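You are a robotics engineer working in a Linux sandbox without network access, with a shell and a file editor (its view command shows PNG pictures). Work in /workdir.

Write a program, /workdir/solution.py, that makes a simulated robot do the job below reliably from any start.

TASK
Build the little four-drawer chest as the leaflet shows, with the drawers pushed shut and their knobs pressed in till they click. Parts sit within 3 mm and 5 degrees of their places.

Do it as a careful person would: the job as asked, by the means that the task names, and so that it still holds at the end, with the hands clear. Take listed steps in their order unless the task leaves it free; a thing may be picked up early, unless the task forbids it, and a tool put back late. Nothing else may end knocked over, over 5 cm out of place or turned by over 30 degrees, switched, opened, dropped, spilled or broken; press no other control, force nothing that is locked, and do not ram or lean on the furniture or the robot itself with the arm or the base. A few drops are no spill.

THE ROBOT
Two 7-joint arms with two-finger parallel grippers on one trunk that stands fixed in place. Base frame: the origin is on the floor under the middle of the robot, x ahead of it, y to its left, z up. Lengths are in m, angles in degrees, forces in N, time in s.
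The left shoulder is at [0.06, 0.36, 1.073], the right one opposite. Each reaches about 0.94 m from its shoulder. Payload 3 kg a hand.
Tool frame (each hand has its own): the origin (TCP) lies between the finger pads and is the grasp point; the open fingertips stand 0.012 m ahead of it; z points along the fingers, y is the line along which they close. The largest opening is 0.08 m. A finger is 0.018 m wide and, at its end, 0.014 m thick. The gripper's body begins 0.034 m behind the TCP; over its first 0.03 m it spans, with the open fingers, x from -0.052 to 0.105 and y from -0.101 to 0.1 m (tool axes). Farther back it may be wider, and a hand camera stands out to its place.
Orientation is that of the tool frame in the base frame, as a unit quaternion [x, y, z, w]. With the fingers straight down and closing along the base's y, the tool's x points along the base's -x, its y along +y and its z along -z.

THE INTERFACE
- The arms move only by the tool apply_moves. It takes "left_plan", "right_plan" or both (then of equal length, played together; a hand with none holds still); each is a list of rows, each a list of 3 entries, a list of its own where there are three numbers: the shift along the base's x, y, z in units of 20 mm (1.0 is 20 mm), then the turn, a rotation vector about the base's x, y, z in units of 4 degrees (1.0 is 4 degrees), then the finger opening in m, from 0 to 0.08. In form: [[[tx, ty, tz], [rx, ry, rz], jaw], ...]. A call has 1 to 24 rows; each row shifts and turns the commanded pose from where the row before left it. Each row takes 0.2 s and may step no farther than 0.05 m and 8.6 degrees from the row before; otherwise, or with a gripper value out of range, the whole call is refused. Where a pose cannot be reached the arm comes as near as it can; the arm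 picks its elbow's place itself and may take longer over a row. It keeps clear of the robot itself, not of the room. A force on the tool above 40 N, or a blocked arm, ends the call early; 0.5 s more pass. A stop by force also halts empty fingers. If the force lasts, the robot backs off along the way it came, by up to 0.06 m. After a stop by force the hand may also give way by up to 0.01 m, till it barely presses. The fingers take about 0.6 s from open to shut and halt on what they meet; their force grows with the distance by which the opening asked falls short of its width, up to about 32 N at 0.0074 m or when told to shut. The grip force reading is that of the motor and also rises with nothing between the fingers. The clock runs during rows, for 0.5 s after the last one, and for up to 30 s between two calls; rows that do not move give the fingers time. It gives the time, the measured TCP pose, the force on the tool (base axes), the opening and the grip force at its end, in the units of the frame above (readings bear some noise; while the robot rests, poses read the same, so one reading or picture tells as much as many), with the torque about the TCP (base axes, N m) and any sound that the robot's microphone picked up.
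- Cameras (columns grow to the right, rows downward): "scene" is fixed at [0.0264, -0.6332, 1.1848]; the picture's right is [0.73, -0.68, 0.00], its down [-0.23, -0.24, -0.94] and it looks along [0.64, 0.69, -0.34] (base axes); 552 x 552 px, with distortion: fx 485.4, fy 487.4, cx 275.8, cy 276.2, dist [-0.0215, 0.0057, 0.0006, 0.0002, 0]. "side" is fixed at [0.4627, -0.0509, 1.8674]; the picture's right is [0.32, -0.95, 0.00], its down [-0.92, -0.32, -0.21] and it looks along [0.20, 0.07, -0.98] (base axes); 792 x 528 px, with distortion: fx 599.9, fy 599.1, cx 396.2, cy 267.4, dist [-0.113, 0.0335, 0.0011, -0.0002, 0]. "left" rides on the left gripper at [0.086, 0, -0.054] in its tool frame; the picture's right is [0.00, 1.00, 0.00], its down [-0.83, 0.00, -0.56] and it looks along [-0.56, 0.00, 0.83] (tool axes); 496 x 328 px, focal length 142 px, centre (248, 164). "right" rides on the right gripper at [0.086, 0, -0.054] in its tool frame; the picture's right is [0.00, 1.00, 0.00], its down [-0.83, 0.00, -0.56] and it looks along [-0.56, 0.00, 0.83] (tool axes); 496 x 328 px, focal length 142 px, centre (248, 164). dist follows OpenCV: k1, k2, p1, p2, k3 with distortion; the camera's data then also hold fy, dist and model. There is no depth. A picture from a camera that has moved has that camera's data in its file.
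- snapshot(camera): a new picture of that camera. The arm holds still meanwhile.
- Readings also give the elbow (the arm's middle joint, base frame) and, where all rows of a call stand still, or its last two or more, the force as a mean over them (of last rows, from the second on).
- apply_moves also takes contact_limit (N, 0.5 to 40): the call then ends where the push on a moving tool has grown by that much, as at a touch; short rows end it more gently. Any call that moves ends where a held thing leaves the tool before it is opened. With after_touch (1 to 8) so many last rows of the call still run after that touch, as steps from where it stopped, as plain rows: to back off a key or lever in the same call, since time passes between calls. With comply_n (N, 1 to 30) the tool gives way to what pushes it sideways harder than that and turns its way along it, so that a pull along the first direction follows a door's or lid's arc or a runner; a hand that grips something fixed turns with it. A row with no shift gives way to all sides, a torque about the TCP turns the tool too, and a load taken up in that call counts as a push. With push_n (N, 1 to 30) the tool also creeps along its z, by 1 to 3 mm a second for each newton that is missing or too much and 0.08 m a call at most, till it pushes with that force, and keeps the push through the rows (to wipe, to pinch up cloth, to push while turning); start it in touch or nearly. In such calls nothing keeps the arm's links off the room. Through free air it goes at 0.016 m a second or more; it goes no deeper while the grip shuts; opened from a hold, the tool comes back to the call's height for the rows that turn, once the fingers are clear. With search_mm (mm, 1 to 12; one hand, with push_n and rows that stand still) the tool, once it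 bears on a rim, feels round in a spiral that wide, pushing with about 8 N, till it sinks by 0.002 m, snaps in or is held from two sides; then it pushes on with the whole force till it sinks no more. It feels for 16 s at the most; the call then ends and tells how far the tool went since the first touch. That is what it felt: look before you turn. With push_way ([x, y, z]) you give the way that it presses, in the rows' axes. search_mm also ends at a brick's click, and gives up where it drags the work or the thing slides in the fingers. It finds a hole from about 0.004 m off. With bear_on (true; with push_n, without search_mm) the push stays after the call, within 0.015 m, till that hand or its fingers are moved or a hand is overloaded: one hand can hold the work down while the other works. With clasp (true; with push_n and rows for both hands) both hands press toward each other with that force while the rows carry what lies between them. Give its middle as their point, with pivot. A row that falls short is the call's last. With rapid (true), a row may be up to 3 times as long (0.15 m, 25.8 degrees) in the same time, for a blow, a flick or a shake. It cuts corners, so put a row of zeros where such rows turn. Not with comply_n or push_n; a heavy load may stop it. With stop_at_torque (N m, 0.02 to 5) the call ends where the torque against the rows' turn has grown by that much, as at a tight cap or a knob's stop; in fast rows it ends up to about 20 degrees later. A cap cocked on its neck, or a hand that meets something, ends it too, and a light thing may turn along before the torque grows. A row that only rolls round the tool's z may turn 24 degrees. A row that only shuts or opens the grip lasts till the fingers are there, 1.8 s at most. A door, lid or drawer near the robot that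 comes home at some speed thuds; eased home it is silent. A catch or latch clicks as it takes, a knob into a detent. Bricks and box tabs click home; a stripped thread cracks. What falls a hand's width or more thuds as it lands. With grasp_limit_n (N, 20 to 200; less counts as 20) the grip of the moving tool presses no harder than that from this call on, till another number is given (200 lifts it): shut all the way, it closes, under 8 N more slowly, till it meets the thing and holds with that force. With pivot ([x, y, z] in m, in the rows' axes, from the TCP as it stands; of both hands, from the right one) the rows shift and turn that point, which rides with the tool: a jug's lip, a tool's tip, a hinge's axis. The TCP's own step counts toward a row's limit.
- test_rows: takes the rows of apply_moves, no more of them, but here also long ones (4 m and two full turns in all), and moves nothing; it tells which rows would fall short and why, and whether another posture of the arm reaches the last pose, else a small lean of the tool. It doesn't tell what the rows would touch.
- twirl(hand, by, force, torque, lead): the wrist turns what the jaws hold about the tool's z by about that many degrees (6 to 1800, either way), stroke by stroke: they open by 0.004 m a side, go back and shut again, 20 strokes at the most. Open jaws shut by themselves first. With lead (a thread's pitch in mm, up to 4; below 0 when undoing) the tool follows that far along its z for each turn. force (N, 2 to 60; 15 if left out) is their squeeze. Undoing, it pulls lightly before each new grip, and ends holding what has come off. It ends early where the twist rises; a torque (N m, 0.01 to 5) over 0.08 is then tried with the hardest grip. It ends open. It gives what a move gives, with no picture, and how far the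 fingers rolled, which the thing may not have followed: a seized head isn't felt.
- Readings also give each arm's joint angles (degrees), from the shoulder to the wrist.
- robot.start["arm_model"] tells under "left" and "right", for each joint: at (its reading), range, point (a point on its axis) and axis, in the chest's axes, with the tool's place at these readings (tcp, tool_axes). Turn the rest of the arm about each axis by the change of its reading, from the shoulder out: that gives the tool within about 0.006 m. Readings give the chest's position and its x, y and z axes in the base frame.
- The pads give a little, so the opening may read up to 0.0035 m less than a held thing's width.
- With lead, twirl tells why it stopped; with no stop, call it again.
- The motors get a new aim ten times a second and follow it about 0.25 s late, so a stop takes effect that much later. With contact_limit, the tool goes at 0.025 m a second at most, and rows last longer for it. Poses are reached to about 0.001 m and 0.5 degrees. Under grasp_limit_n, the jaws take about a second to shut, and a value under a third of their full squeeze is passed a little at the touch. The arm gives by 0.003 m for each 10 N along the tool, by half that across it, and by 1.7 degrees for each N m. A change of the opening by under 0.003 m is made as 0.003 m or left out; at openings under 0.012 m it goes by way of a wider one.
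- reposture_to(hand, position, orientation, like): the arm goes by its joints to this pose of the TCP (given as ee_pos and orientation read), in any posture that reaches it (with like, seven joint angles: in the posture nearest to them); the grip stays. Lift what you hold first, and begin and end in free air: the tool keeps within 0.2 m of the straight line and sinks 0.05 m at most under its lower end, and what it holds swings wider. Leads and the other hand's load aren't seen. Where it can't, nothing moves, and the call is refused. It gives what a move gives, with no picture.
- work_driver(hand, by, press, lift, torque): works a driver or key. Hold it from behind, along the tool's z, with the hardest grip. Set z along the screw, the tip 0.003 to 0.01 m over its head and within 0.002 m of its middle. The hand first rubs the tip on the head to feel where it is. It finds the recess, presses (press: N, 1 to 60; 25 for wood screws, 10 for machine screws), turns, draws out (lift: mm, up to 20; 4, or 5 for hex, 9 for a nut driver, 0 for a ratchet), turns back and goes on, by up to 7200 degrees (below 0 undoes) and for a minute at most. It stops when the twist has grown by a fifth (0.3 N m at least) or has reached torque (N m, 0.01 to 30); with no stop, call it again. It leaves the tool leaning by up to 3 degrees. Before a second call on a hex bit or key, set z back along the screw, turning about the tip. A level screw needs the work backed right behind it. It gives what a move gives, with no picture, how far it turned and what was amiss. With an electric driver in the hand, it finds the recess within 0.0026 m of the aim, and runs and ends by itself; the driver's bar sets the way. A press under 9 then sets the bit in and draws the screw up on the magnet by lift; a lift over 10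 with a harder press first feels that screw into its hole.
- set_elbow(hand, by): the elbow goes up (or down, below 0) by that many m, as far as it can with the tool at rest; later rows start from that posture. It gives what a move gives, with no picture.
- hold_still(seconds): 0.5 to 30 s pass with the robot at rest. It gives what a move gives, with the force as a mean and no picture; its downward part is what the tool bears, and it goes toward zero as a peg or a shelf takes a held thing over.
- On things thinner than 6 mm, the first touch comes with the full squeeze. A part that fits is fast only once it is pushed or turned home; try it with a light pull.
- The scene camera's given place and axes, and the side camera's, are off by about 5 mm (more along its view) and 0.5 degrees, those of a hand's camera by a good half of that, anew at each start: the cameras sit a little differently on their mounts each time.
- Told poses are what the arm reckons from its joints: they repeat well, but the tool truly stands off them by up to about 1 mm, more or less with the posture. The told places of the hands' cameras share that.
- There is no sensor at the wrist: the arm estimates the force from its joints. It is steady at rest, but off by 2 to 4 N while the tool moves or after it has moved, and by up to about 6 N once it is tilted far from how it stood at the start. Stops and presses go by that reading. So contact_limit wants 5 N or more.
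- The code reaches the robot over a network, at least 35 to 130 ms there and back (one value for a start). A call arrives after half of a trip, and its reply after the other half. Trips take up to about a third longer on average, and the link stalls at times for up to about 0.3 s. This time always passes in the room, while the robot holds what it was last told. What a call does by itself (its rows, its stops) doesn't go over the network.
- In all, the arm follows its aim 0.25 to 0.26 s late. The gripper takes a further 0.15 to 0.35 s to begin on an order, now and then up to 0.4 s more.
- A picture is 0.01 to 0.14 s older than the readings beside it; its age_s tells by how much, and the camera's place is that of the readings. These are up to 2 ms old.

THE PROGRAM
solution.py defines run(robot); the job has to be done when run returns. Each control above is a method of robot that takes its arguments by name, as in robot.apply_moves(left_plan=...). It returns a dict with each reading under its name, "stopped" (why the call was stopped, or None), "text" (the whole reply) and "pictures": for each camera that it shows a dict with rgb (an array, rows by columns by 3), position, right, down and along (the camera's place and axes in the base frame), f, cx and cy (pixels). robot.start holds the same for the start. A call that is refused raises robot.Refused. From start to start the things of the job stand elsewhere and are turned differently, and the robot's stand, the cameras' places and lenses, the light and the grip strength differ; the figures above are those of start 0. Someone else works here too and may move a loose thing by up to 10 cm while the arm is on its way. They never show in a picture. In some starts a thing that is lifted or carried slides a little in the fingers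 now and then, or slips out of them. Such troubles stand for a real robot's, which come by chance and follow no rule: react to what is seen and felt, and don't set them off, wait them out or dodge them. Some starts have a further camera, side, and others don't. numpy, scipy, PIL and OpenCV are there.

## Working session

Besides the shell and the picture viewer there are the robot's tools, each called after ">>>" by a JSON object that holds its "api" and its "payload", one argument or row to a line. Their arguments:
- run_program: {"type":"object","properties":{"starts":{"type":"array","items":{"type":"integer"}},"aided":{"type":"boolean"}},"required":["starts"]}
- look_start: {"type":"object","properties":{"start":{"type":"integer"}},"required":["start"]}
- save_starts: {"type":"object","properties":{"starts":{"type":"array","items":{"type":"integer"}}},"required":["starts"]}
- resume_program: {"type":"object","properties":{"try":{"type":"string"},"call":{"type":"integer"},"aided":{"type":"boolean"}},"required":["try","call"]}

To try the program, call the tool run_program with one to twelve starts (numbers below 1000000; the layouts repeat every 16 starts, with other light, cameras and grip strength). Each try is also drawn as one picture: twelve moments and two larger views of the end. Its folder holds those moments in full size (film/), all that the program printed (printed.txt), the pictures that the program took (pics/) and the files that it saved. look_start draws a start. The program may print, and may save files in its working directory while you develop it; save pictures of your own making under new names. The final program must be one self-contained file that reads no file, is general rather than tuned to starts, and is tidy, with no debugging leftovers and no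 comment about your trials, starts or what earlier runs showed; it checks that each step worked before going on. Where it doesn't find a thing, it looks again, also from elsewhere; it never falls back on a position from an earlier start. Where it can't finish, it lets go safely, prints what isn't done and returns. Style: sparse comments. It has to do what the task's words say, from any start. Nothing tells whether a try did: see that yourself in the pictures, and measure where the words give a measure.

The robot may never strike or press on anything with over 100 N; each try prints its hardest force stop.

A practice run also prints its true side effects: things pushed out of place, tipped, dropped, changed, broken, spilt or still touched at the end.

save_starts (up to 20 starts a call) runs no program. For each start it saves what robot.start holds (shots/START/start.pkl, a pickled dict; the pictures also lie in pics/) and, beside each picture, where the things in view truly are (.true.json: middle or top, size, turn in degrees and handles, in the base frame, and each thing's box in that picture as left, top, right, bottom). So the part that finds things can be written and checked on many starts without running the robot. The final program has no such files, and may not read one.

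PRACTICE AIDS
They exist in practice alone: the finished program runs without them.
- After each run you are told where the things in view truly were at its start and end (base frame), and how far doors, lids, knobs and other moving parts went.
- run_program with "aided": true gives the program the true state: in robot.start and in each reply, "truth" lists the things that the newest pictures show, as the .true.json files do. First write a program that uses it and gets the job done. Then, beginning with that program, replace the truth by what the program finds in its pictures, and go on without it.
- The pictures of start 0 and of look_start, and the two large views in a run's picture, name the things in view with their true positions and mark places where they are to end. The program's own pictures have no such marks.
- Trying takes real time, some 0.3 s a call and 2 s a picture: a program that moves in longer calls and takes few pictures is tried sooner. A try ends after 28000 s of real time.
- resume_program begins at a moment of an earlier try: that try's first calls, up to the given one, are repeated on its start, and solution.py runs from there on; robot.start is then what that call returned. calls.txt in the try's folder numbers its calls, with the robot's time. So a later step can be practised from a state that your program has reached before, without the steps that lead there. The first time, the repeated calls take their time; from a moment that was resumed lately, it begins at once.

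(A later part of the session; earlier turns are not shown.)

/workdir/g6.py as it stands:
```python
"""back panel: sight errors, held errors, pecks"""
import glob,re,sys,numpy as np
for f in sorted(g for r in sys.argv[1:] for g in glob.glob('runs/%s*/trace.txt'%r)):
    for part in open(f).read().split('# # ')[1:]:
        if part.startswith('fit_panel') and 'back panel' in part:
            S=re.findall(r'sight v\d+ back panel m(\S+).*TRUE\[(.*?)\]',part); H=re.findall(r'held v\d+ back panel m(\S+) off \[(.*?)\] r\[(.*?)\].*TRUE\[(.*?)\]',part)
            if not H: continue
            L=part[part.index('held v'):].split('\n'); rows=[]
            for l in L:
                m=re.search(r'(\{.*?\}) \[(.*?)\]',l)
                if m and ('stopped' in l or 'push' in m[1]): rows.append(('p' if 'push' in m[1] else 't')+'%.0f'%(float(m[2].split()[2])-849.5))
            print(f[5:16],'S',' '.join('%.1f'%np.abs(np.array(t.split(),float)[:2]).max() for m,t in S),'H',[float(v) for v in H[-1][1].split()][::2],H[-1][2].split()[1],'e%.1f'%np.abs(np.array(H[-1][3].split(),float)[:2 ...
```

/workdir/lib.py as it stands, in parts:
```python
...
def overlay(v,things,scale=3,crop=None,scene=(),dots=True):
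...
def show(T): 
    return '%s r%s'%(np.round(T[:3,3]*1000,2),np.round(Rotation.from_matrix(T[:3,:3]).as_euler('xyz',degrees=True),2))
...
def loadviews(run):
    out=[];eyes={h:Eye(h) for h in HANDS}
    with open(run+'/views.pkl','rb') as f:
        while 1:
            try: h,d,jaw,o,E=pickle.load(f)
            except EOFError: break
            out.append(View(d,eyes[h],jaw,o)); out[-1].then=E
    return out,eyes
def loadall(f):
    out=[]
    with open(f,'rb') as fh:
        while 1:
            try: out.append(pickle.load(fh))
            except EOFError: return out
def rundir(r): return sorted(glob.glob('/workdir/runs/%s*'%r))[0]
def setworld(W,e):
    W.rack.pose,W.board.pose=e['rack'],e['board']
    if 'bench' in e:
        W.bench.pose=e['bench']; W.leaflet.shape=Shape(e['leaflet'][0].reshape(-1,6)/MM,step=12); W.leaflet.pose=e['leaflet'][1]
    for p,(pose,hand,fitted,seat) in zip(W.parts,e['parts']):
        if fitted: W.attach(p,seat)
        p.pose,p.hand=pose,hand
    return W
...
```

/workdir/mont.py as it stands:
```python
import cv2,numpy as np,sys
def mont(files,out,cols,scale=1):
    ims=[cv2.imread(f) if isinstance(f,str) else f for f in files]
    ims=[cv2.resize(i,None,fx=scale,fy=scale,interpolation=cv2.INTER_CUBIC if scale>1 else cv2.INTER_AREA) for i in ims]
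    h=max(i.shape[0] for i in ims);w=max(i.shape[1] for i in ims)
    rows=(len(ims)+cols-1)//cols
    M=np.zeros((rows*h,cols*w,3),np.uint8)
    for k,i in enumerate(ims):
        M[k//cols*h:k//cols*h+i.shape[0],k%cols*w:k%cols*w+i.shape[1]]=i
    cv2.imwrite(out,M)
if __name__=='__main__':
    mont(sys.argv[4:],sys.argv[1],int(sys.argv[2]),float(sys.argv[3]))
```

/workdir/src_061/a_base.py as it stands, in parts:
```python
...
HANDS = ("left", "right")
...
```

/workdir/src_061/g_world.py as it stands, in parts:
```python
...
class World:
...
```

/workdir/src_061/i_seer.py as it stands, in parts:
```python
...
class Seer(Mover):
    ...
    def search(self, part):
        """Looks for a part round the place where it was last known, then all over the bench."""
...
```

>>> {"api": "run_program", "payload": {
  "starts": [68,75,76,77,78,79],
  "aided": true
}}

```text
start 68: the program ran to its end; ended at 679 s after 475 calls; force stops 0; side effects: none; picture: runs/061_start68/film.png
truly, at the start (base frame, m): chest plinth middle [0.758, -0.007, 0.751], turned 84.0 degrees; left side panel middle [0.634, 0.356, 0.801], turned -89.0 degrees; right side panel middle [0.635, 0.232, 0.801], turned -89.0 degrees; middle panel middle [0.632, 0.294, 0.801], turned -89.0 degrees; back panel middle [0.648, 0.154, 0.797], turned 1.0 degrees; dowel middle [0.642, 0.033, 0.755], turned -110.0 degrees; dowel middle [0.752, 0.129, 0.764], turned -27.0 degrees; chest top middle [0.796, 0.301, 0.768], turned -89.0 degrees; small drawer middle [0.782, -0.171, 0.771], turned -90.0 degrees; small drawer middle [0.782, -0.244, 0.771], turned -90.0 degrees; small drawer middle [0.782, -0.317, 0.771], turned -90.0 degrees; small drawer middle [0.782, -0.39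, 0.771], turned -90.0 degrees; drawer knob middle [0.656, -0.17, 0.758], turned -90.0 degrees; drawer knob middle [0.656, -0.243, 0.758], turned -90.0 degrees; drawer knob middle [0.656, -0.316, 0.758], turned -90.0 degrees; drawer knob middle [0.656, -0.389, 0.758], turned -90.0 degrees
truly, at the end (base frame, m): chest plinth middle [0.683, 0.012, 0.751], turned -89.0 degrees; left side panel middle [0.696, 0.093, 0.779], turned -89.0 degrees; right side panel middle [0.635, 0.232, 0.801], turned -89.0 degrees; middle panel middle [0.632, 0.294, 0.801], turned -89.0 degrees; back panel middle [0.648, 0.154, 0.797], turned 1.0 degrees; dowel middle [0.592, -0.162, 0.755], turned -110.0 degrees; dowel middle [0.76, 0.109, 0.744], turned -102.0 degrees; chest top middle [0.796, 0.301, 0.768], turned -89.0 degrees; small drawer middle [0.782, -0.171, 0.771], turned -90.0 degrees; small drawer middle [0.782, -0.244, 0.771], turned -90.0 degrees; small drawer middle [0.782, -0.317, 0.771], turned -90.0 degrees; small drawer middle [0.782, -0.39, 0.771], turned -90.0 degrees; drawer knob middle [0.656, -0.17, 0.758], turned -90.0 degrees; drawer knob middle [0.656, -0.243, 0.758], turned -90.0 degrees; drawer knob middle [0.656, -0.316, 0.758], turned -90.0 degrees; drawer knob middle [0.656, -0.389, 0.758], turned -90.0 degrees
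_be15 ey63 g_p147 trouble: the left side panel slipped out of the fingers
trouble: no way to fit the left side panel
trouble: the left side panel was not found
trouble: no way to fit the left side panel
trouble: no way to fit the left side panel
trouble: no way to fit the left side panel
Not finished: no way to fit the left side panel - not fitted: left side panel, right side panel, middle panel, back panel, dowel, dowel, top, drawer, drawer, drawer, drawer, knob, knob, knob, knob

start 75: the program ran to its end; ended at 1000 s after 744 calls; force stops 0; side effects: none; picture: runs/061_start75/film.png
truly, at the start (base frame, m): chest plinth middle [0.853, 0.009, 0.751], turned 9.0 degrees; left side panel middle [0.673, 0.409, 0.801], turned -88.0 degrees; right side panel middle [0.678, 0.285, 0.801], turned -88.0 degrees; middle panel middle [0.673, 0.347, 0.801], turned -88.0 degrees; back panel middle [0.693, 0.207, 0.797], turned 2.0 degrees; dowel middle [0.721, 0.098, 0.755], turned 50.0 degrees; chest top middle [0.851, 0.328, 0.768], turned 109.0 degrees; small drawer middle [0.832, -0.121, 0.771], turned -90.0 degrees; small drawer middle [0.832, -0.194, 0.771], turned -90.0 degrees; small drawer middle [0.832, -0.267, 0.771], turned -90.0 degrees; small drawer middle [0.832, -0.34, 0.771], turned -90.0 degrees; drawer knob middle [0.706, -0.12, 0.758], turned -90.0 degrees; drawer knob middle [0.706, -0.193, 0.758], turned -90.0 degrees; drawer knob middle [0.706, -0.266, 0.758], turned -90.0 degrees; drawer knob middle [0.706, -0.339, 0.758], turned -90.0 degrees; drawer board middle [0.785, -0.23, 0.746], turned -90.0 degrees
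truly, at the end (base frame, m): chest plinth middle [0.736, 0.065, 0.751], turned -89.0 degrees; left side panel middle [0.738, 0.129, 0.806], turned -89.0 degrees; right side panel middle [0.74, 0.001, 0.806], turned -89.0 degrees; middle panel middle [0.733, 0.065, 0.806], turned -90.0 degrees; back panel middle [0.783, 0.066, 0.81], turned -89.0 degrees; dowel middle [0.735, 0.132, 0.859], turned -123.0 degrees; dowel middle [0.737, -0.002, 0.859], turned -24.0 degrees; chest top middle [0.735, 0.065, 0.877], turned -89.0 degrees; small drawer middle [0.734, 0.031, 0.835], turned -89.0 degrees; small drawer middle [0.733, 0.099, 0.784], turned -89.0 degrees; small drawer middle [0.734, 0.031, 0.784], turned -89.0 degrees; small drawer middle [0.733, 0.099, 0.835], turned -89.0 degrees; drawer knob middle [0.681, 0.098, 0.784], turned -89.0 degrees; drawer knob middle [0.681, 0.031, 0.784], turned -89.0 degrees; drawer knob middle [0.681, 0.031, 0.835], turned -89.0 degrees; drawer knob middle [0.681, 0.098, 0.835], turned -89.0 degrees
_be16 ey67 g_p175 pan218 pan260 pan292 pan329 dow376 dow458 trouble: the top slipped out of the fingers
top546 dra595 602 dra638 646 dra680 688 trouble: the drawer slipped out of the fingers
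dra852 861 kno890 kno917 kno946 kno979

start 76: the program ran to its end; ended at 1023 s after 751 calls; force stops 0; side effects: none; picture: runs/061_start76/film.png
truly, at the start (base frame, m): chest plinth middle [0.754, -0.084, 0.751], turned -177.0 degrees; left side panel middle [0.638, 0.312, 0.801], turned -90.0 degrees; right side panel middle [0.638, 0.188, 0.801], turned -90.0 degrees; middle panel middle [0.635, 0.25, 0.801], turned -90.0 degrees; back panel middle [0.65, 0.11, 0.797], turned 0.0 degrees; dowel middle [0.838, 0.051, 0.755], turned -35.0 degrees; dowel middle [0.644, 0.134, 0.764], turned -6.0 degrees; chest top middle [0.83, 0.247, 0.768], turned 11.0 degrees; small drawer middle [0.782, -0.221, 0.771], turned -90.0 degrees; small drawer middle [0.782, -0.294, 0.771], turned -90.0 degrees; small drawer middle [0.782, -0.367, 0.771], turned -90.0 degrees; small drawer middle [0.782, -0.44, 0.771], turned -90.0 degrees; drawer knob middle [0.656, -0.22, 0.758], turned -90.0 degrees; drawer knob middle [0.656, -0.293, 0.758], turned -90.0 degrees; drawer knob middle [0.656, -0.366, 0.758], turned -90.0 degrees; drawer knob middle [0.656, -0.439, 0.758], turned -90.0 degrees
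truly, at the end (base frame, m): chest plinth middle [0.683, -0.04, 0.751], turned -92.0 degrees; left side panel middle [0.688, 0.025, 0.806], turned -91.0 degrees; right side panel middle [0.684, -0.104, 0.806], turned -91.0 degrees; middle panel middle [0.679, -0.039, 0.806], turned -92.0 degrees; back panel middle [0.73, -0.04, 0.81], turned -92.0 degrees; dowel middle [0.684, 0.028, 0.859], turned 145.0 degrees; dowel middle [0.681, -0.107, 0.859], turned -102.0 degrees; chest top middle [0.682, -0.039, 0.877], turned 89.0 degrees; small drawer middle [0.68, -0.005, 0.835], turned -92.0 degrees; small drawer middle [0.68, -0.006, 0.784], turned -92.0 degrees; small drawer middle [0.679, -0.073, 0.784], turned -92.0 degrees; small drawer middle [0.679, -0.073, 0.835], turned -91.0 degrees; drawer knob middle [0.628, -0.004, 0.784], turned -92.0 degrees; drawer knob middle [0.627, -0.071, 0.784], turned -92.0 degrees; drawer knob middle [0.628, -0.004, 0.835], turned -92.0 degrees; drawer knob middle [0.626, -0.072, 0.835], turned -91.0 degrees
_be15 ey64 g_p162 pan193 pan223 pan257 pan294 dow347 dow426 top455 dra503 513 dra554 562 dra659 668 dra759 767 kno792 kno825 kno912 kno1004

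start 77: the program ran to its end; ended at 831 s after 638 calls; force stops 0; side effects: none; picture: runs/061_start77/film.png
truly, at the start (base frame, m): chest plinth middle [0.859, 0.053, 0.751], turned -10.0 degrees; left side panel middle [0.687, 0.418, 0.801], turned -90.0 degrees; right side panel middle [0.688, 0.294, 0.801], turned -90.0 degrees; middle panel middle [0.684, 0.356, 0.801], turned -90.0 degrees; back panel middle [0.7, 0.216, 0.797], turned 0.0 degrees; dowel middle [0.698, 0.045, 0.755], turned 180.0 degrees; dowel middle [0.694, 0.076, 0.755], turned -47.0 degrees; chest top middle [0.849, 0.362, 0.768], turned -90.0 degrees; small drawer middle [0.833, -0.12, 0.771], turned -91.0 degrees; small drawer middle [0.832, -0.193, 0.771], turned -91.0 degrees; small drawer middle [0.831, -0.266, 0.771], turned -91.0 degrees; small drawer middle [0.83, -0.339, 0.771], turned -91.0 degrees; drawer knob middle [0.708, -0.117, 0.758], turned -91.0 degrees; drawer knob middle [0.707, -0.19, 0.758], turned -91.0 degrees; drawer knob middle [0.706, -0.263, 0.758], turned -91.0 degrees; drawer knob middle [0.705, -0.336, 0.758], turned -91.0 degrees
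truly, at the end (base frame, m): chest plinth middle [0.732, 0.077, 0.751], turned -90.0 degrees; left side panel middle [0.735, 0.141, 0.806], turned -90.0 degrees; right side panel middle [0.735, 0.012, 0.806], turned -90.0 degrees; middle panel middle [0.728, 0.077, 0.806], turned -91.0 degrees; back panel middle [0.779, 0.077, 0.81], turned -90.0 degrees; dowel middle [0.732, 0.144, 0.859], turned 5.0 degrees; dowel middle [0.731, 0.009, 0.859], turned -52.0 degrees; chest top middle [0.731, 0.077, 0.877], turned 90.0 degrees; small drawer middle [0.73, 0.111, 0.784], turned -90.0 degrees; small drawer middle [0.729, 0.043, 0.784], turned -90.0 degrees; small drawer middle [0.73, 0.111, 0.835], turned -90.0 degrees; small drawer middle [0.729, 0.043, 0.835], turned -90.0 degrees; drawer knob middle [0.677, 0.111, 0.784], turned -90.0 degrees; drawer knob middle [0.677, 0.043, 0.784], turned -90.0 degrees; drawer knob middle [0.677, 0.111, 0.835], turned -90.0 degrees; drawer knob middle [0.677, 0.043, 0.835], turned -90.0 degrees
_be15 ey65 g_p196 pan241 pan269 pan301 pan336 dow396 dow447 top483 dra530 538 dra576 584 dra621 629 dra662 670 kno702 kno734 kno766 kno812

start 78: the program ran to its end; ended at 964 s after 748 calls; force stops 0; side effects: none; picture: runs/061_start78/film.png
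truly, at the start (base frame, m): chest plinth middle [0.761, -0.018, 0.751], turned -100.0 degrees; left side panel middle [0.63, 0.371, 0.801], turned -89.0 degrees; right side panel middle [0.631, 0.247, 0.801], turned -89.0 degrees; middle panel middle [0.627, 0.309, 0.801], turned -89.0 degrees; back panel middle [0.644, 0.169, 0.797], turned 1.0 degrees; dowel middle [0.633, 0.095, 0.755], turned 133.0 degrees; dowel middle [0.661, 0.107, 0.755], turned -144.0 degrees; chest top middle [0.781, 0.306, 0.768], turned 89.0 degrees; small drawer middle [0.782, -0.171, 0.771], turned -90.0 degrees; small drawer middle [0.782, -0.244, 0.771], turned -90.0 degrees; small drawer middle [0.782, -0.317, 0.771], turned -90.0 degrees; small drawer middle [0.782, -0.39, 0.771], turned -90.0 degrees; drawer knob middle [0.656, -0.17, 0.758], turned -90.0 degrees; drawer knob middle [0.656, -0.243, 0.758], turned -90.0 degrees; drawer knob middle [0.656, -0.316, 0.758], turned -90.0 degrees; drawer knob middle [0.656, -0.389, 0.758], turned -90.0 degrees
truly, at the end (base frame, m): chest plinth middle [0.686, 0.022, 0.751], turned -90.0 degrees; left side panel middle [0.689, 0.087, 0.806], turned -90.0 degrees; right side panel middle [0.688, -0.042, 0.806], turned -90.0 degrees; middle panel middle [0.682, 0.022, 0.806], turned -91.0 degrees; back panel middle [0.733, 0.023, 0.81], turned -90.0 degrees; dowel middle [0.685, 0.089, 0.859], turned -57.0 degrees; dowel middle [0.685, -0.045, 0.859], turned -150.0 degrees; chest top middle [0.684, 0.022, 0.877], turned -90.0 degrees; small drawer middle [0.683, -0.011, 0.784], turned -90.0 degrees; small drawer middle [0.683, 0.056, 0.784], turned -91.0 degrees; small drawer middle [0.683, 0.057, 0.835], turned -90.0 degrees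; small drawer middle [0.683, -0.011, 0.835], turned -90.0 degrees; drawer knob middle [0.63, -0.011, 0.784], turned -90.0 degrees; drawer knob middle [0.631, 0.057, 0.784], turned -91.0 degrees; drawer knob middle [0.631, 0.057, 0.835], turned -90.0 degrees; drawer knob middle [0.63, -0.011, 0.835], turned -90.0 degrees
_be16 ey66 g_p176 pan209 pan239 pan278 pan313 dow357 dow405 trouble: the top is not where it was
top461 dra513 520 dra559 567 dra599 607 dra645 654 kno678 kno756 kno851 kno943

start 79: the program ran to its end; ended at 910 s after 697 calls; force stops 0; side effects: none; picture: runs/061_start79/film.png
truly, at the start (base frame, m): chest plinth middle [0.837, -0.005, 0.751], turned -89.0 degrees; left side panel middle [0.674, 0.374, 0.801], turned -91.0 degrees; right side panel middle [0.672, 0.25, 0.801], turned -91.0 degrees; middle panel middle [0.67, 0.312, 0.801], turned -91.0 degrees; back panel middle [0.682, 0.172, 0.797], turned -1.0 degrees; dowel middle [0.685, -0.006, 0.755], turned -61.0 degrees; dowel middle [0.683, 0.049, 0.755], turned 57.0 degrees; chest top middle [0.835, 0.314, 0.768], turned -91.0 degrees; small drawer middle [0.805, -0.172, 0.771], turned -83.0 degrees; small drawer middle [0.814, -0.244, 0.771], turned -83.0 degrees; small drawer middle [0.823, -0.317, 0.771], turned -83.0 degrees; small drawer middle [0.832, -0.389, 0.771], turned -83.0 degrees; drawer knob middle [0.681, -0.187, 0.758], turned -83.0 degrees; drawer knob middle [0.69, -0.259, 0.758], turned -83.0 degrees; drawer knob middle [0.698, -0.331, 0.758], turned -83.0 degrees; drawer knob middle [0.707, -0.404, 0.758], turned -83.0 degrees
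truly, at the end (base frame, m): chest plinth middle [0.733, 0.021, 0.751], turned -88.0 degrees; left side panel middle [0.734, 0.085, 0.806], turned -88.0 degrees; right side panel middle [0.738, -0.043, 0.806], turned -88.0 degrees; middle panel middle [0.73, 0.021, 0.806], turned -89.0 degrees; back panel middle [0.78, 0.022, 0.81], turned -88.0 degrees; dowel middle [0.734, -0.046, 0.859], turned -56.0 degrees; dowel middle [0.731, 0.088, 0.859], turned 57.0 degrees; chest top middle [0.732, 0.02, 0.877], turned -88.0 degrees; small drawer middle [0.729, 0.055, 0.784], turned -89.0 degrees; small drawer middle [0.731, -0.013, 0.784], turned -88.0 degrees; small drawer middle [0.73, 0.055, 0.835], turned -88.0 degrees; small drawer middle [0.732, -0.013, 0.835], turned -88.0 degrees; drawer knob middle [0.677, 0.053, 0.784], turned -89.0 degrees; drawer knob middle [0.678, -0.015, 0.784], turned -88.0 degrees; drawer knob middle [0.677, 0.053, 0.835], turned -88.0 degrees; drawer knob middle [0.679, -0.014, 0.835], turned -88.0 degrees
_be16 ey67 g_p193 pan230 pan261 pan294 pan329 dow377 dow418 top451 dra504 512 dra546 553 dra587 596 dra636 645 kno670 kno704 kno795 kno889
```

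```bash
cd /workdir; grep -c leant runs/061*/trace.txt; python3 g6.py 061 | cut -c1-150; python3 tv.py 061_start68 60 330 | cut -c1-140 | head -60; ls runs/061_start68/film
```

```text
runs/061_start68/trace.txt:0
runs/061_start75/trace.txt:0
runs/061_start76/trace.txt:0
runs/061_start77/trace.txt:0
runs/061_start78/trace.txt:0
runs/061_start79/trace.txt:0
061_start75 S 0.5 0.4 H [0.2, 0.8] 0.2 e0.3 p-1
061_start76 S 0.3 0.3 H [-0.9, 0.3] -0.2 e0.2 p-1
061_start77 S 1.1 1.0 H [0.7, -0.3] -0.3 e0.6 p0
061_start78 S 0.5 0.5 H [0.6, -0.1] 0.2 e0.7 p0
061_start79 S 1.0 1.0 H [0.3, 0.3] -0.3 e1.6 p-0
# # bring_plinth
#S v17 dowel m0.96 [642.3 31.9 739] r[0] T[-0.3 1.1 1]
101.3 r n1 [641.9 31.6 784.1] r[-179.9 -0 -179.9] F[0.4 0.2 -0.1] w238 
102.8 r n5 {cl: 6} [642.2 31.7 761.5] r[180 0.1 180] F[-0.1 1.1 0.1] w238 
#H v18 dowel m0.54 off [0.1 0.2 -0.5] r[-0] T[-0.5 0.8 1.6]
111.2 r n1 [591.4 -162.1 779.6] r[180 0.1 180] F[-0.6 0.7 -0.8] w080 
113.0 r n6 {cl: 5} [591.9 -162.4 761.1] r[180 0.1 180] F[-0.1 -1.1 0.4] w080 TOUCH6
#S v19 dowel m1.00 [591.6 -162.1 739] r[0] T[0.4 0.1 1]
#S v20 plinth m0.93 [757.8 -6.8 739.2] r[83.6] T[0.2 -0.2 0.8]
#S v21 plinth m0.82 [757.5 -6.8 738.9] r[83.8] T[0.5 -0.2 1.1]
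123.0 r n1 [747.4 -73 780.7] r[-179.8 -22 -96.5] F[-1.1 0.3 0.5] w598 
124.5 r n3 {cl: 6} [747.4 -72.5 771.8] r[-179.9 -22.2 -96.3] F[1 1 0.5] w602 TOUCH3
125.6 r n3 {p: 8} [747.6 -72.5 771.6] r[180 -22.1 -96.3] F[-1 -0.3 8.1] w605 
131.0 r n24 {p: 8} [666.4 -66.2 772] r[-179.5 -21.8 -125.8] F[3.9 -2.8 9.8] w598 
136.4 r n24 {p: 8} [639.1 -3 772.2] r[-179.6 -22 174.4] F[-0.9 -1.3 6.3] w598 
141.7 r n24 {p: 8} [680.3 48.2 771.8] r[-179.5 -22.1 115] F[-3.4 -1.1 7.6] w602 
145.9 r n18 {p: 8} [685 78.6 772.2] r[-179.5 -22.3 89.7] F[1.1 -1.7 7.3] w598 
#S v22 plinth m0.80 [682.9 10.5 738.9] r[-88.7] T[0.1 1.5 1.1]
# # fit_panel
#S v23 left m0.92 [634.1 359.2 748.1] r[-89.4] T[-0.1 -0.2 0.9]
#S v24 left m0.91 [634.3 359.2 748.2] r[-89.5] T[-0.3 -0.2 0.8]
162.5 l n8 {cl: 6} [633.7 359 837.6] r[-179.9 -0.1 -179.4] F[0.3 0.1 -0.8] w318 
# TROUBLE the left slipped out of the fingers
# TROUBLE no way to fit the left
00_0s.png
01_29s.png
02_53s.png
03_100s.png
04_131s.png
05_162s.png
06_212s.png
07_278s.png
08_365s.png
09_462s.png
10_568s.png
11_679s.png
```

View /workdir/runs/061_start68/film.png

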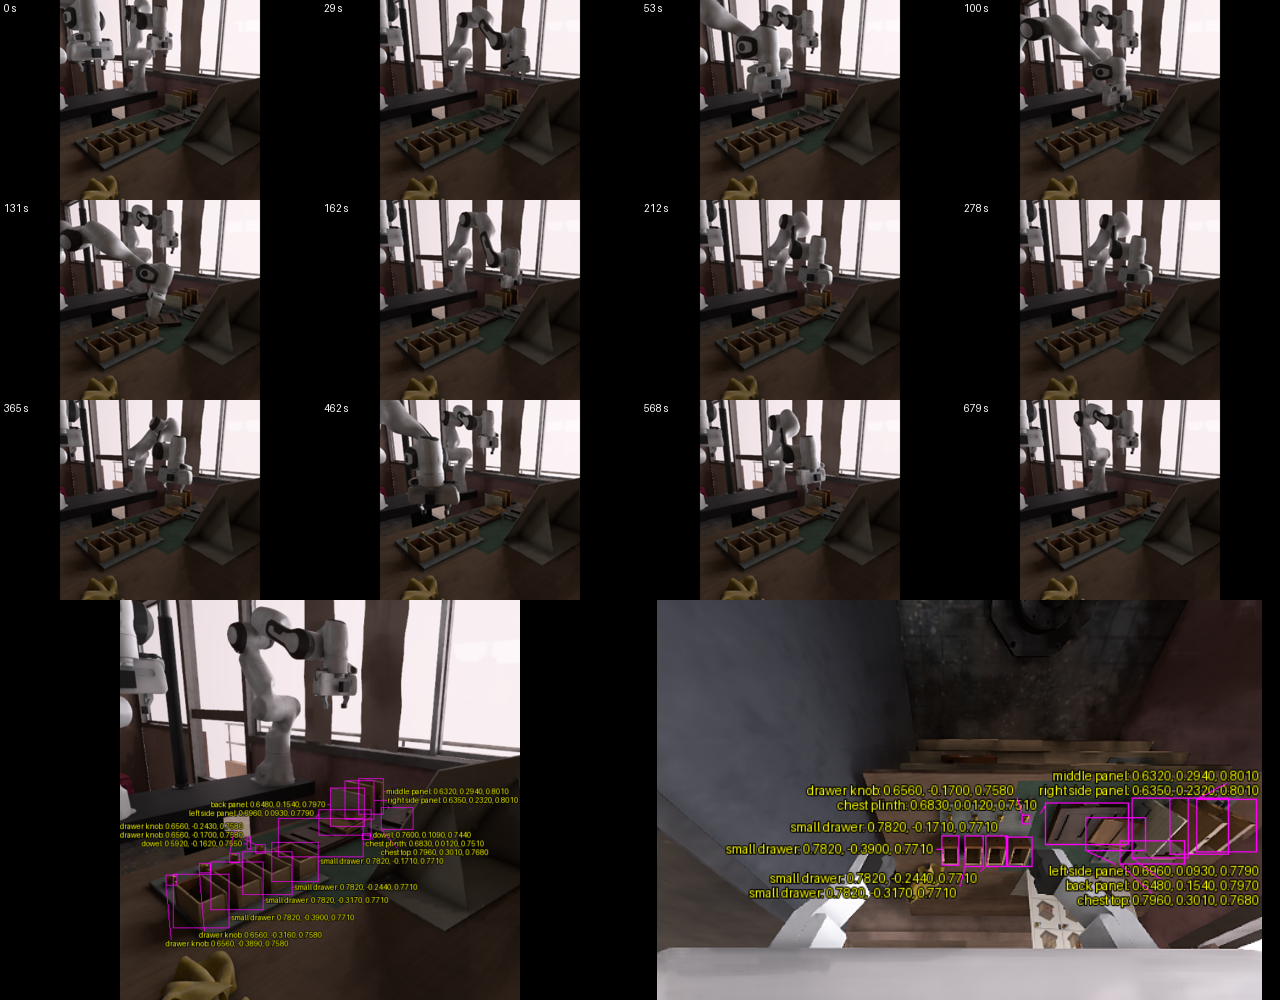

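```bash
cd /workdir && export OMP_NUM_THREADS=1; python3 tv.py 061_start68 160 185 all | cut -c1-150; cat > g9.py <<'EOF'
from lib import *
import sys
d=rundir(sys.argv[1]); T=loadall(d+'/troubles.pkl'); i=int(sys.argv[2]); e=T[i]; k=int(sys.argv[3])
for t in T: print(t['msg'],t['nviews'],t['state']['time_s'],None if t['parts'][k][0] is None else show(t['parts'][k][0]))
V,eyes=loadviews(d); W=setworld(World(),e)
for h,E in zip(HANDS,e['eyes']): eyes[h].pose=E
ims=[overlay(V[n],[W.parts[k]],2,(60,440,40,300),W.scene) for n in range(e['nviews']-4,e['nviews'])]
cv2.imwrite('/tmp/a.png',np.vstack([np.hstack(ims[:2]),np.hstack(ims[2:])]))
EOF
python3 g9.py 061_start68 1 1
```

```text
160.2 l n1 [633.7 359.8 874.4] r[-179.9 -0.1 -179.4] F[-0.5 -1.4 -1.8] w318 
#S v24 left m0.91 [634.3 359.2 748.2] r[-89.5] T[-0.3 -0.2 0.8]
162.5 l n8 {cl: 6} [633.7 359 837.6] r[-179.9 -0.1 -179.4] F[0.3 0.1 -0.8] w318 
163.6 l n1 [633.6 359.1 837.7] r[179.7 0.3 -179.4] F[0.4 -0.3 -0.8] w119 
164.6 l n2 [633.5 359 837.7] r[179.7 0.3 -179.4] F[-0.2 -0.3 -0.5] w119 
166.1 l n5 [633.5 359.3 849.9] r[179.7 0.3 -179.4] F[-0.5 -1.2 -2.8] w119 
# TROUBLE the left slipped out of the fingers
173.4 l n5 [682.8 78 928] r[179.8 0.5 -178.7] F[0.5 -0.9 -3.7] w000 
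176.6 l n12 [684.4 74.5 949.4] r[-179.7 10.1 119.9] F[0 -0.6 -1.4] w798 
180.7 l n17 [684 73.8 898.7] r[-179.8 9.9 179.8] F[-0.2 -1.3 -1.2] w798 
184.7 l n16 [685.1 74.5 949.4] r[-179.9 10 -120.1] F[-1.1 -1.5 -1.7] w798 
the left side panel slipped out of the fingers 25 171.8 [685.01  77.7  798.79] r[  0.46   0.11 -88.74]
no way to fit the left side panel 32 211.8 [694.13  42.81 767.09] r[ -2.95 -81.88 -90.05]
the left side panel was not found 69 480.7 [694.13  42.81 767.09] r[ -2.95 -81.88 -90.05]
no way to fit the left side panel 76 540.8 [694.12  42.82 766.65] r[ -3.06 -81.29 -89.88]
no way to fit the left side panel 83 598.0 [694.25  42.98 766.56] r[ -2.71 -81.17 -90.13]
no way to fit the left side panel 90 653.3 [694.32  42.83 766.72] r[ -2.15 -81.25 -90.75]
```

View /tmp/a.png

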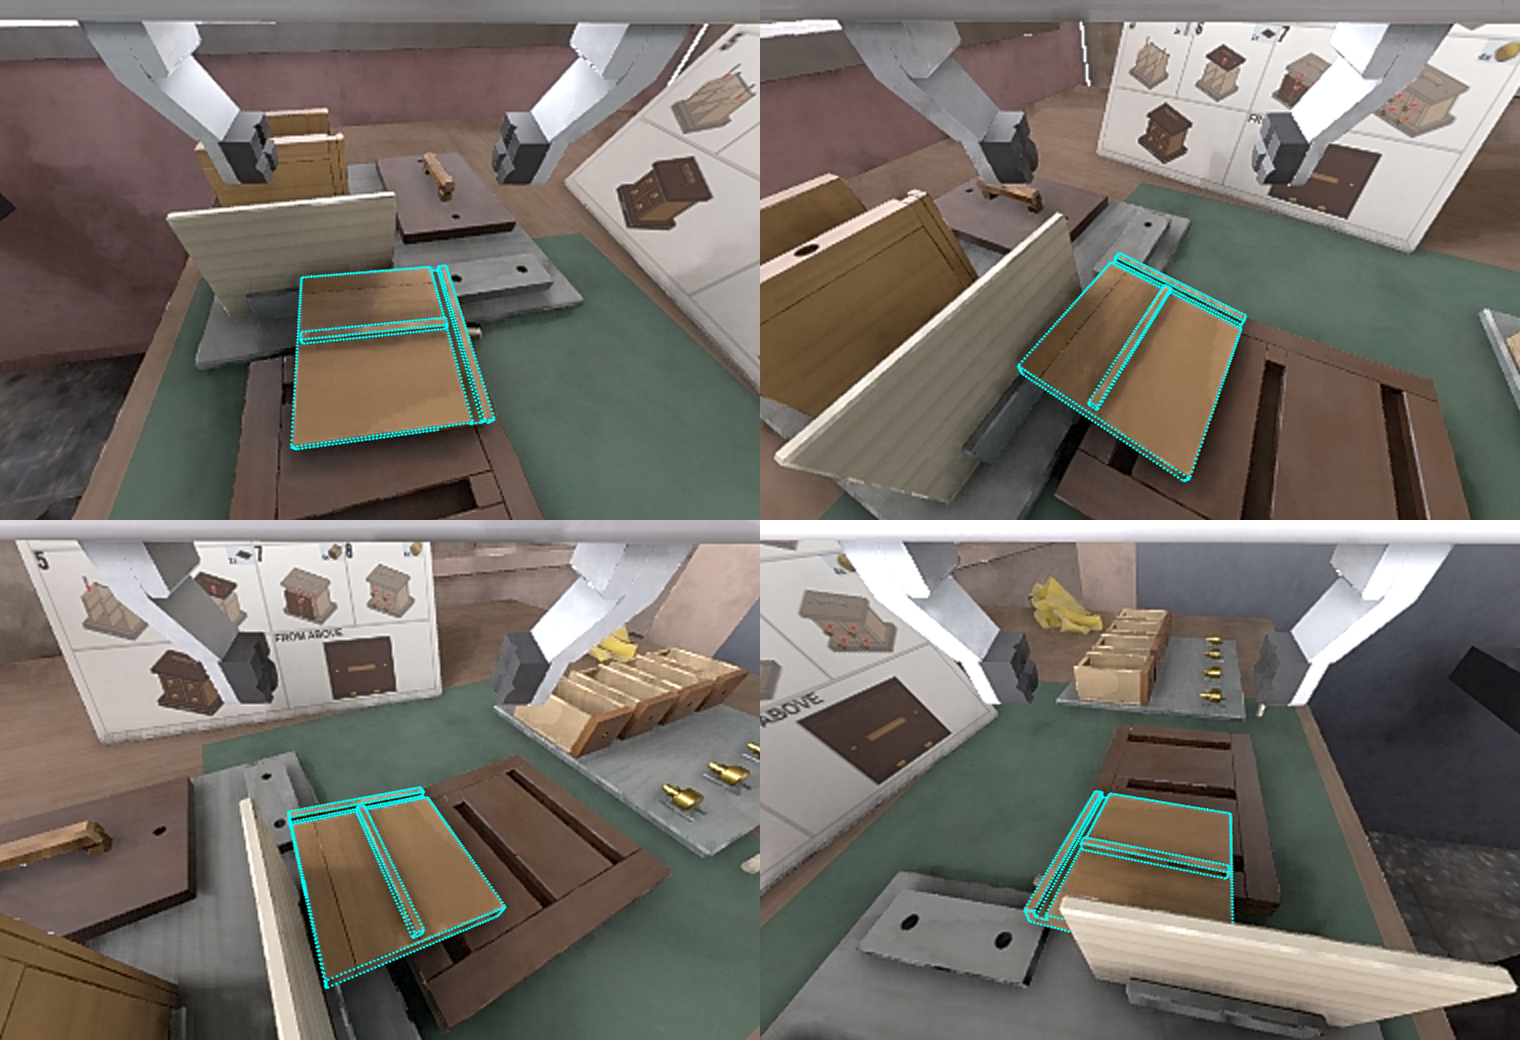

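```bash
cd /workdir && cat > g10.py <<'EOF'
import glob,re
n=0
for f in sorted(glob.glob('runs/0[3-9]*/trace.txt')):
    t=open(f).read()
    if '# # find_bench' not in t: continue
    n+=1; L=t.split('\n'); p=open(f[:-9]+'printed.txt').read(); out=[]
    for i,l in enumerate(L):
        if 'slipped' in l and l.startswith('#'):
            prev=[x for x in L[:i] if x and x[0]!='#'][-1]
            out.append(l.split()[3][:6]+('(lift)' if re.search(r' n[12] ',prev) else '(carry)'))
    fail='Not finished' in p
    if out or fail: print(f[5:16],' '.join(out),'FAIL '+re.search('Not finished: (.*?) -',p)[1] if fail else 'ok')
print(n)
EOF
python3 g10.py
```

```text
030_start17  FAIL no way to fit the dowel
030_start20 right(carry) ok
030_start24 right(carry) FAIL the dowel was not found
030_start26  FAIL the dowel was not found
033_start17  FAIL no way to hold the chest
033_start27 left(carry) FAIL the left side panel was not found
033_start31  FAIL the right side panel was not found
040_start33 drawer(carry) FAIL no way to take a drawer
040_start42 drawer(lift) FAIL the knob was not found
040_start44 dowel(carry) drawer(carry) ok
040_start47 dowel(carry) left(carry) FAIL the left side panel was not found
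043_start43  FAIL the fingers met something on their way to the dowel
043_start49  FAIL no way to take a drawer
044_start39 knob(lift) FAIL the knob was not found
044_start41 right(carry) right(carry) FAIL the right side panel was not found
044_start46  FAIL the drawer was not found
045_start48 top(carry) ok
045_start55  FAIL the plinth is not where it was
046_start55 right(carry) ok
046_start56 drawer(lift) drawer(carry) ok
046_start57  FAIL the knob is not where it was
047_start12  FAIL the fingers met something on their way to the back panel
048_start14 middle(carry) ok
048_start7/  FAIL the dowel was not found
049_start10 middle(carry) ok
049_start7/ middle(carry) ok
051_start66 top(carry) ok
051_start67  FAIL the dowel was not found
051_start68  FAIL the dowel was not found
051_start69  FAIL the dowel was not found
051_start70  FAIL no way to take a drawer
060_start68  FAIL no way to take a dowel
060_start69 drawer(lift) ok
060_start73 drawer(carry) ok
061_start68 left(carry) FAIL no way to fit the left side panel
061_start75 top(carry) drawer(lift) ok
64
```

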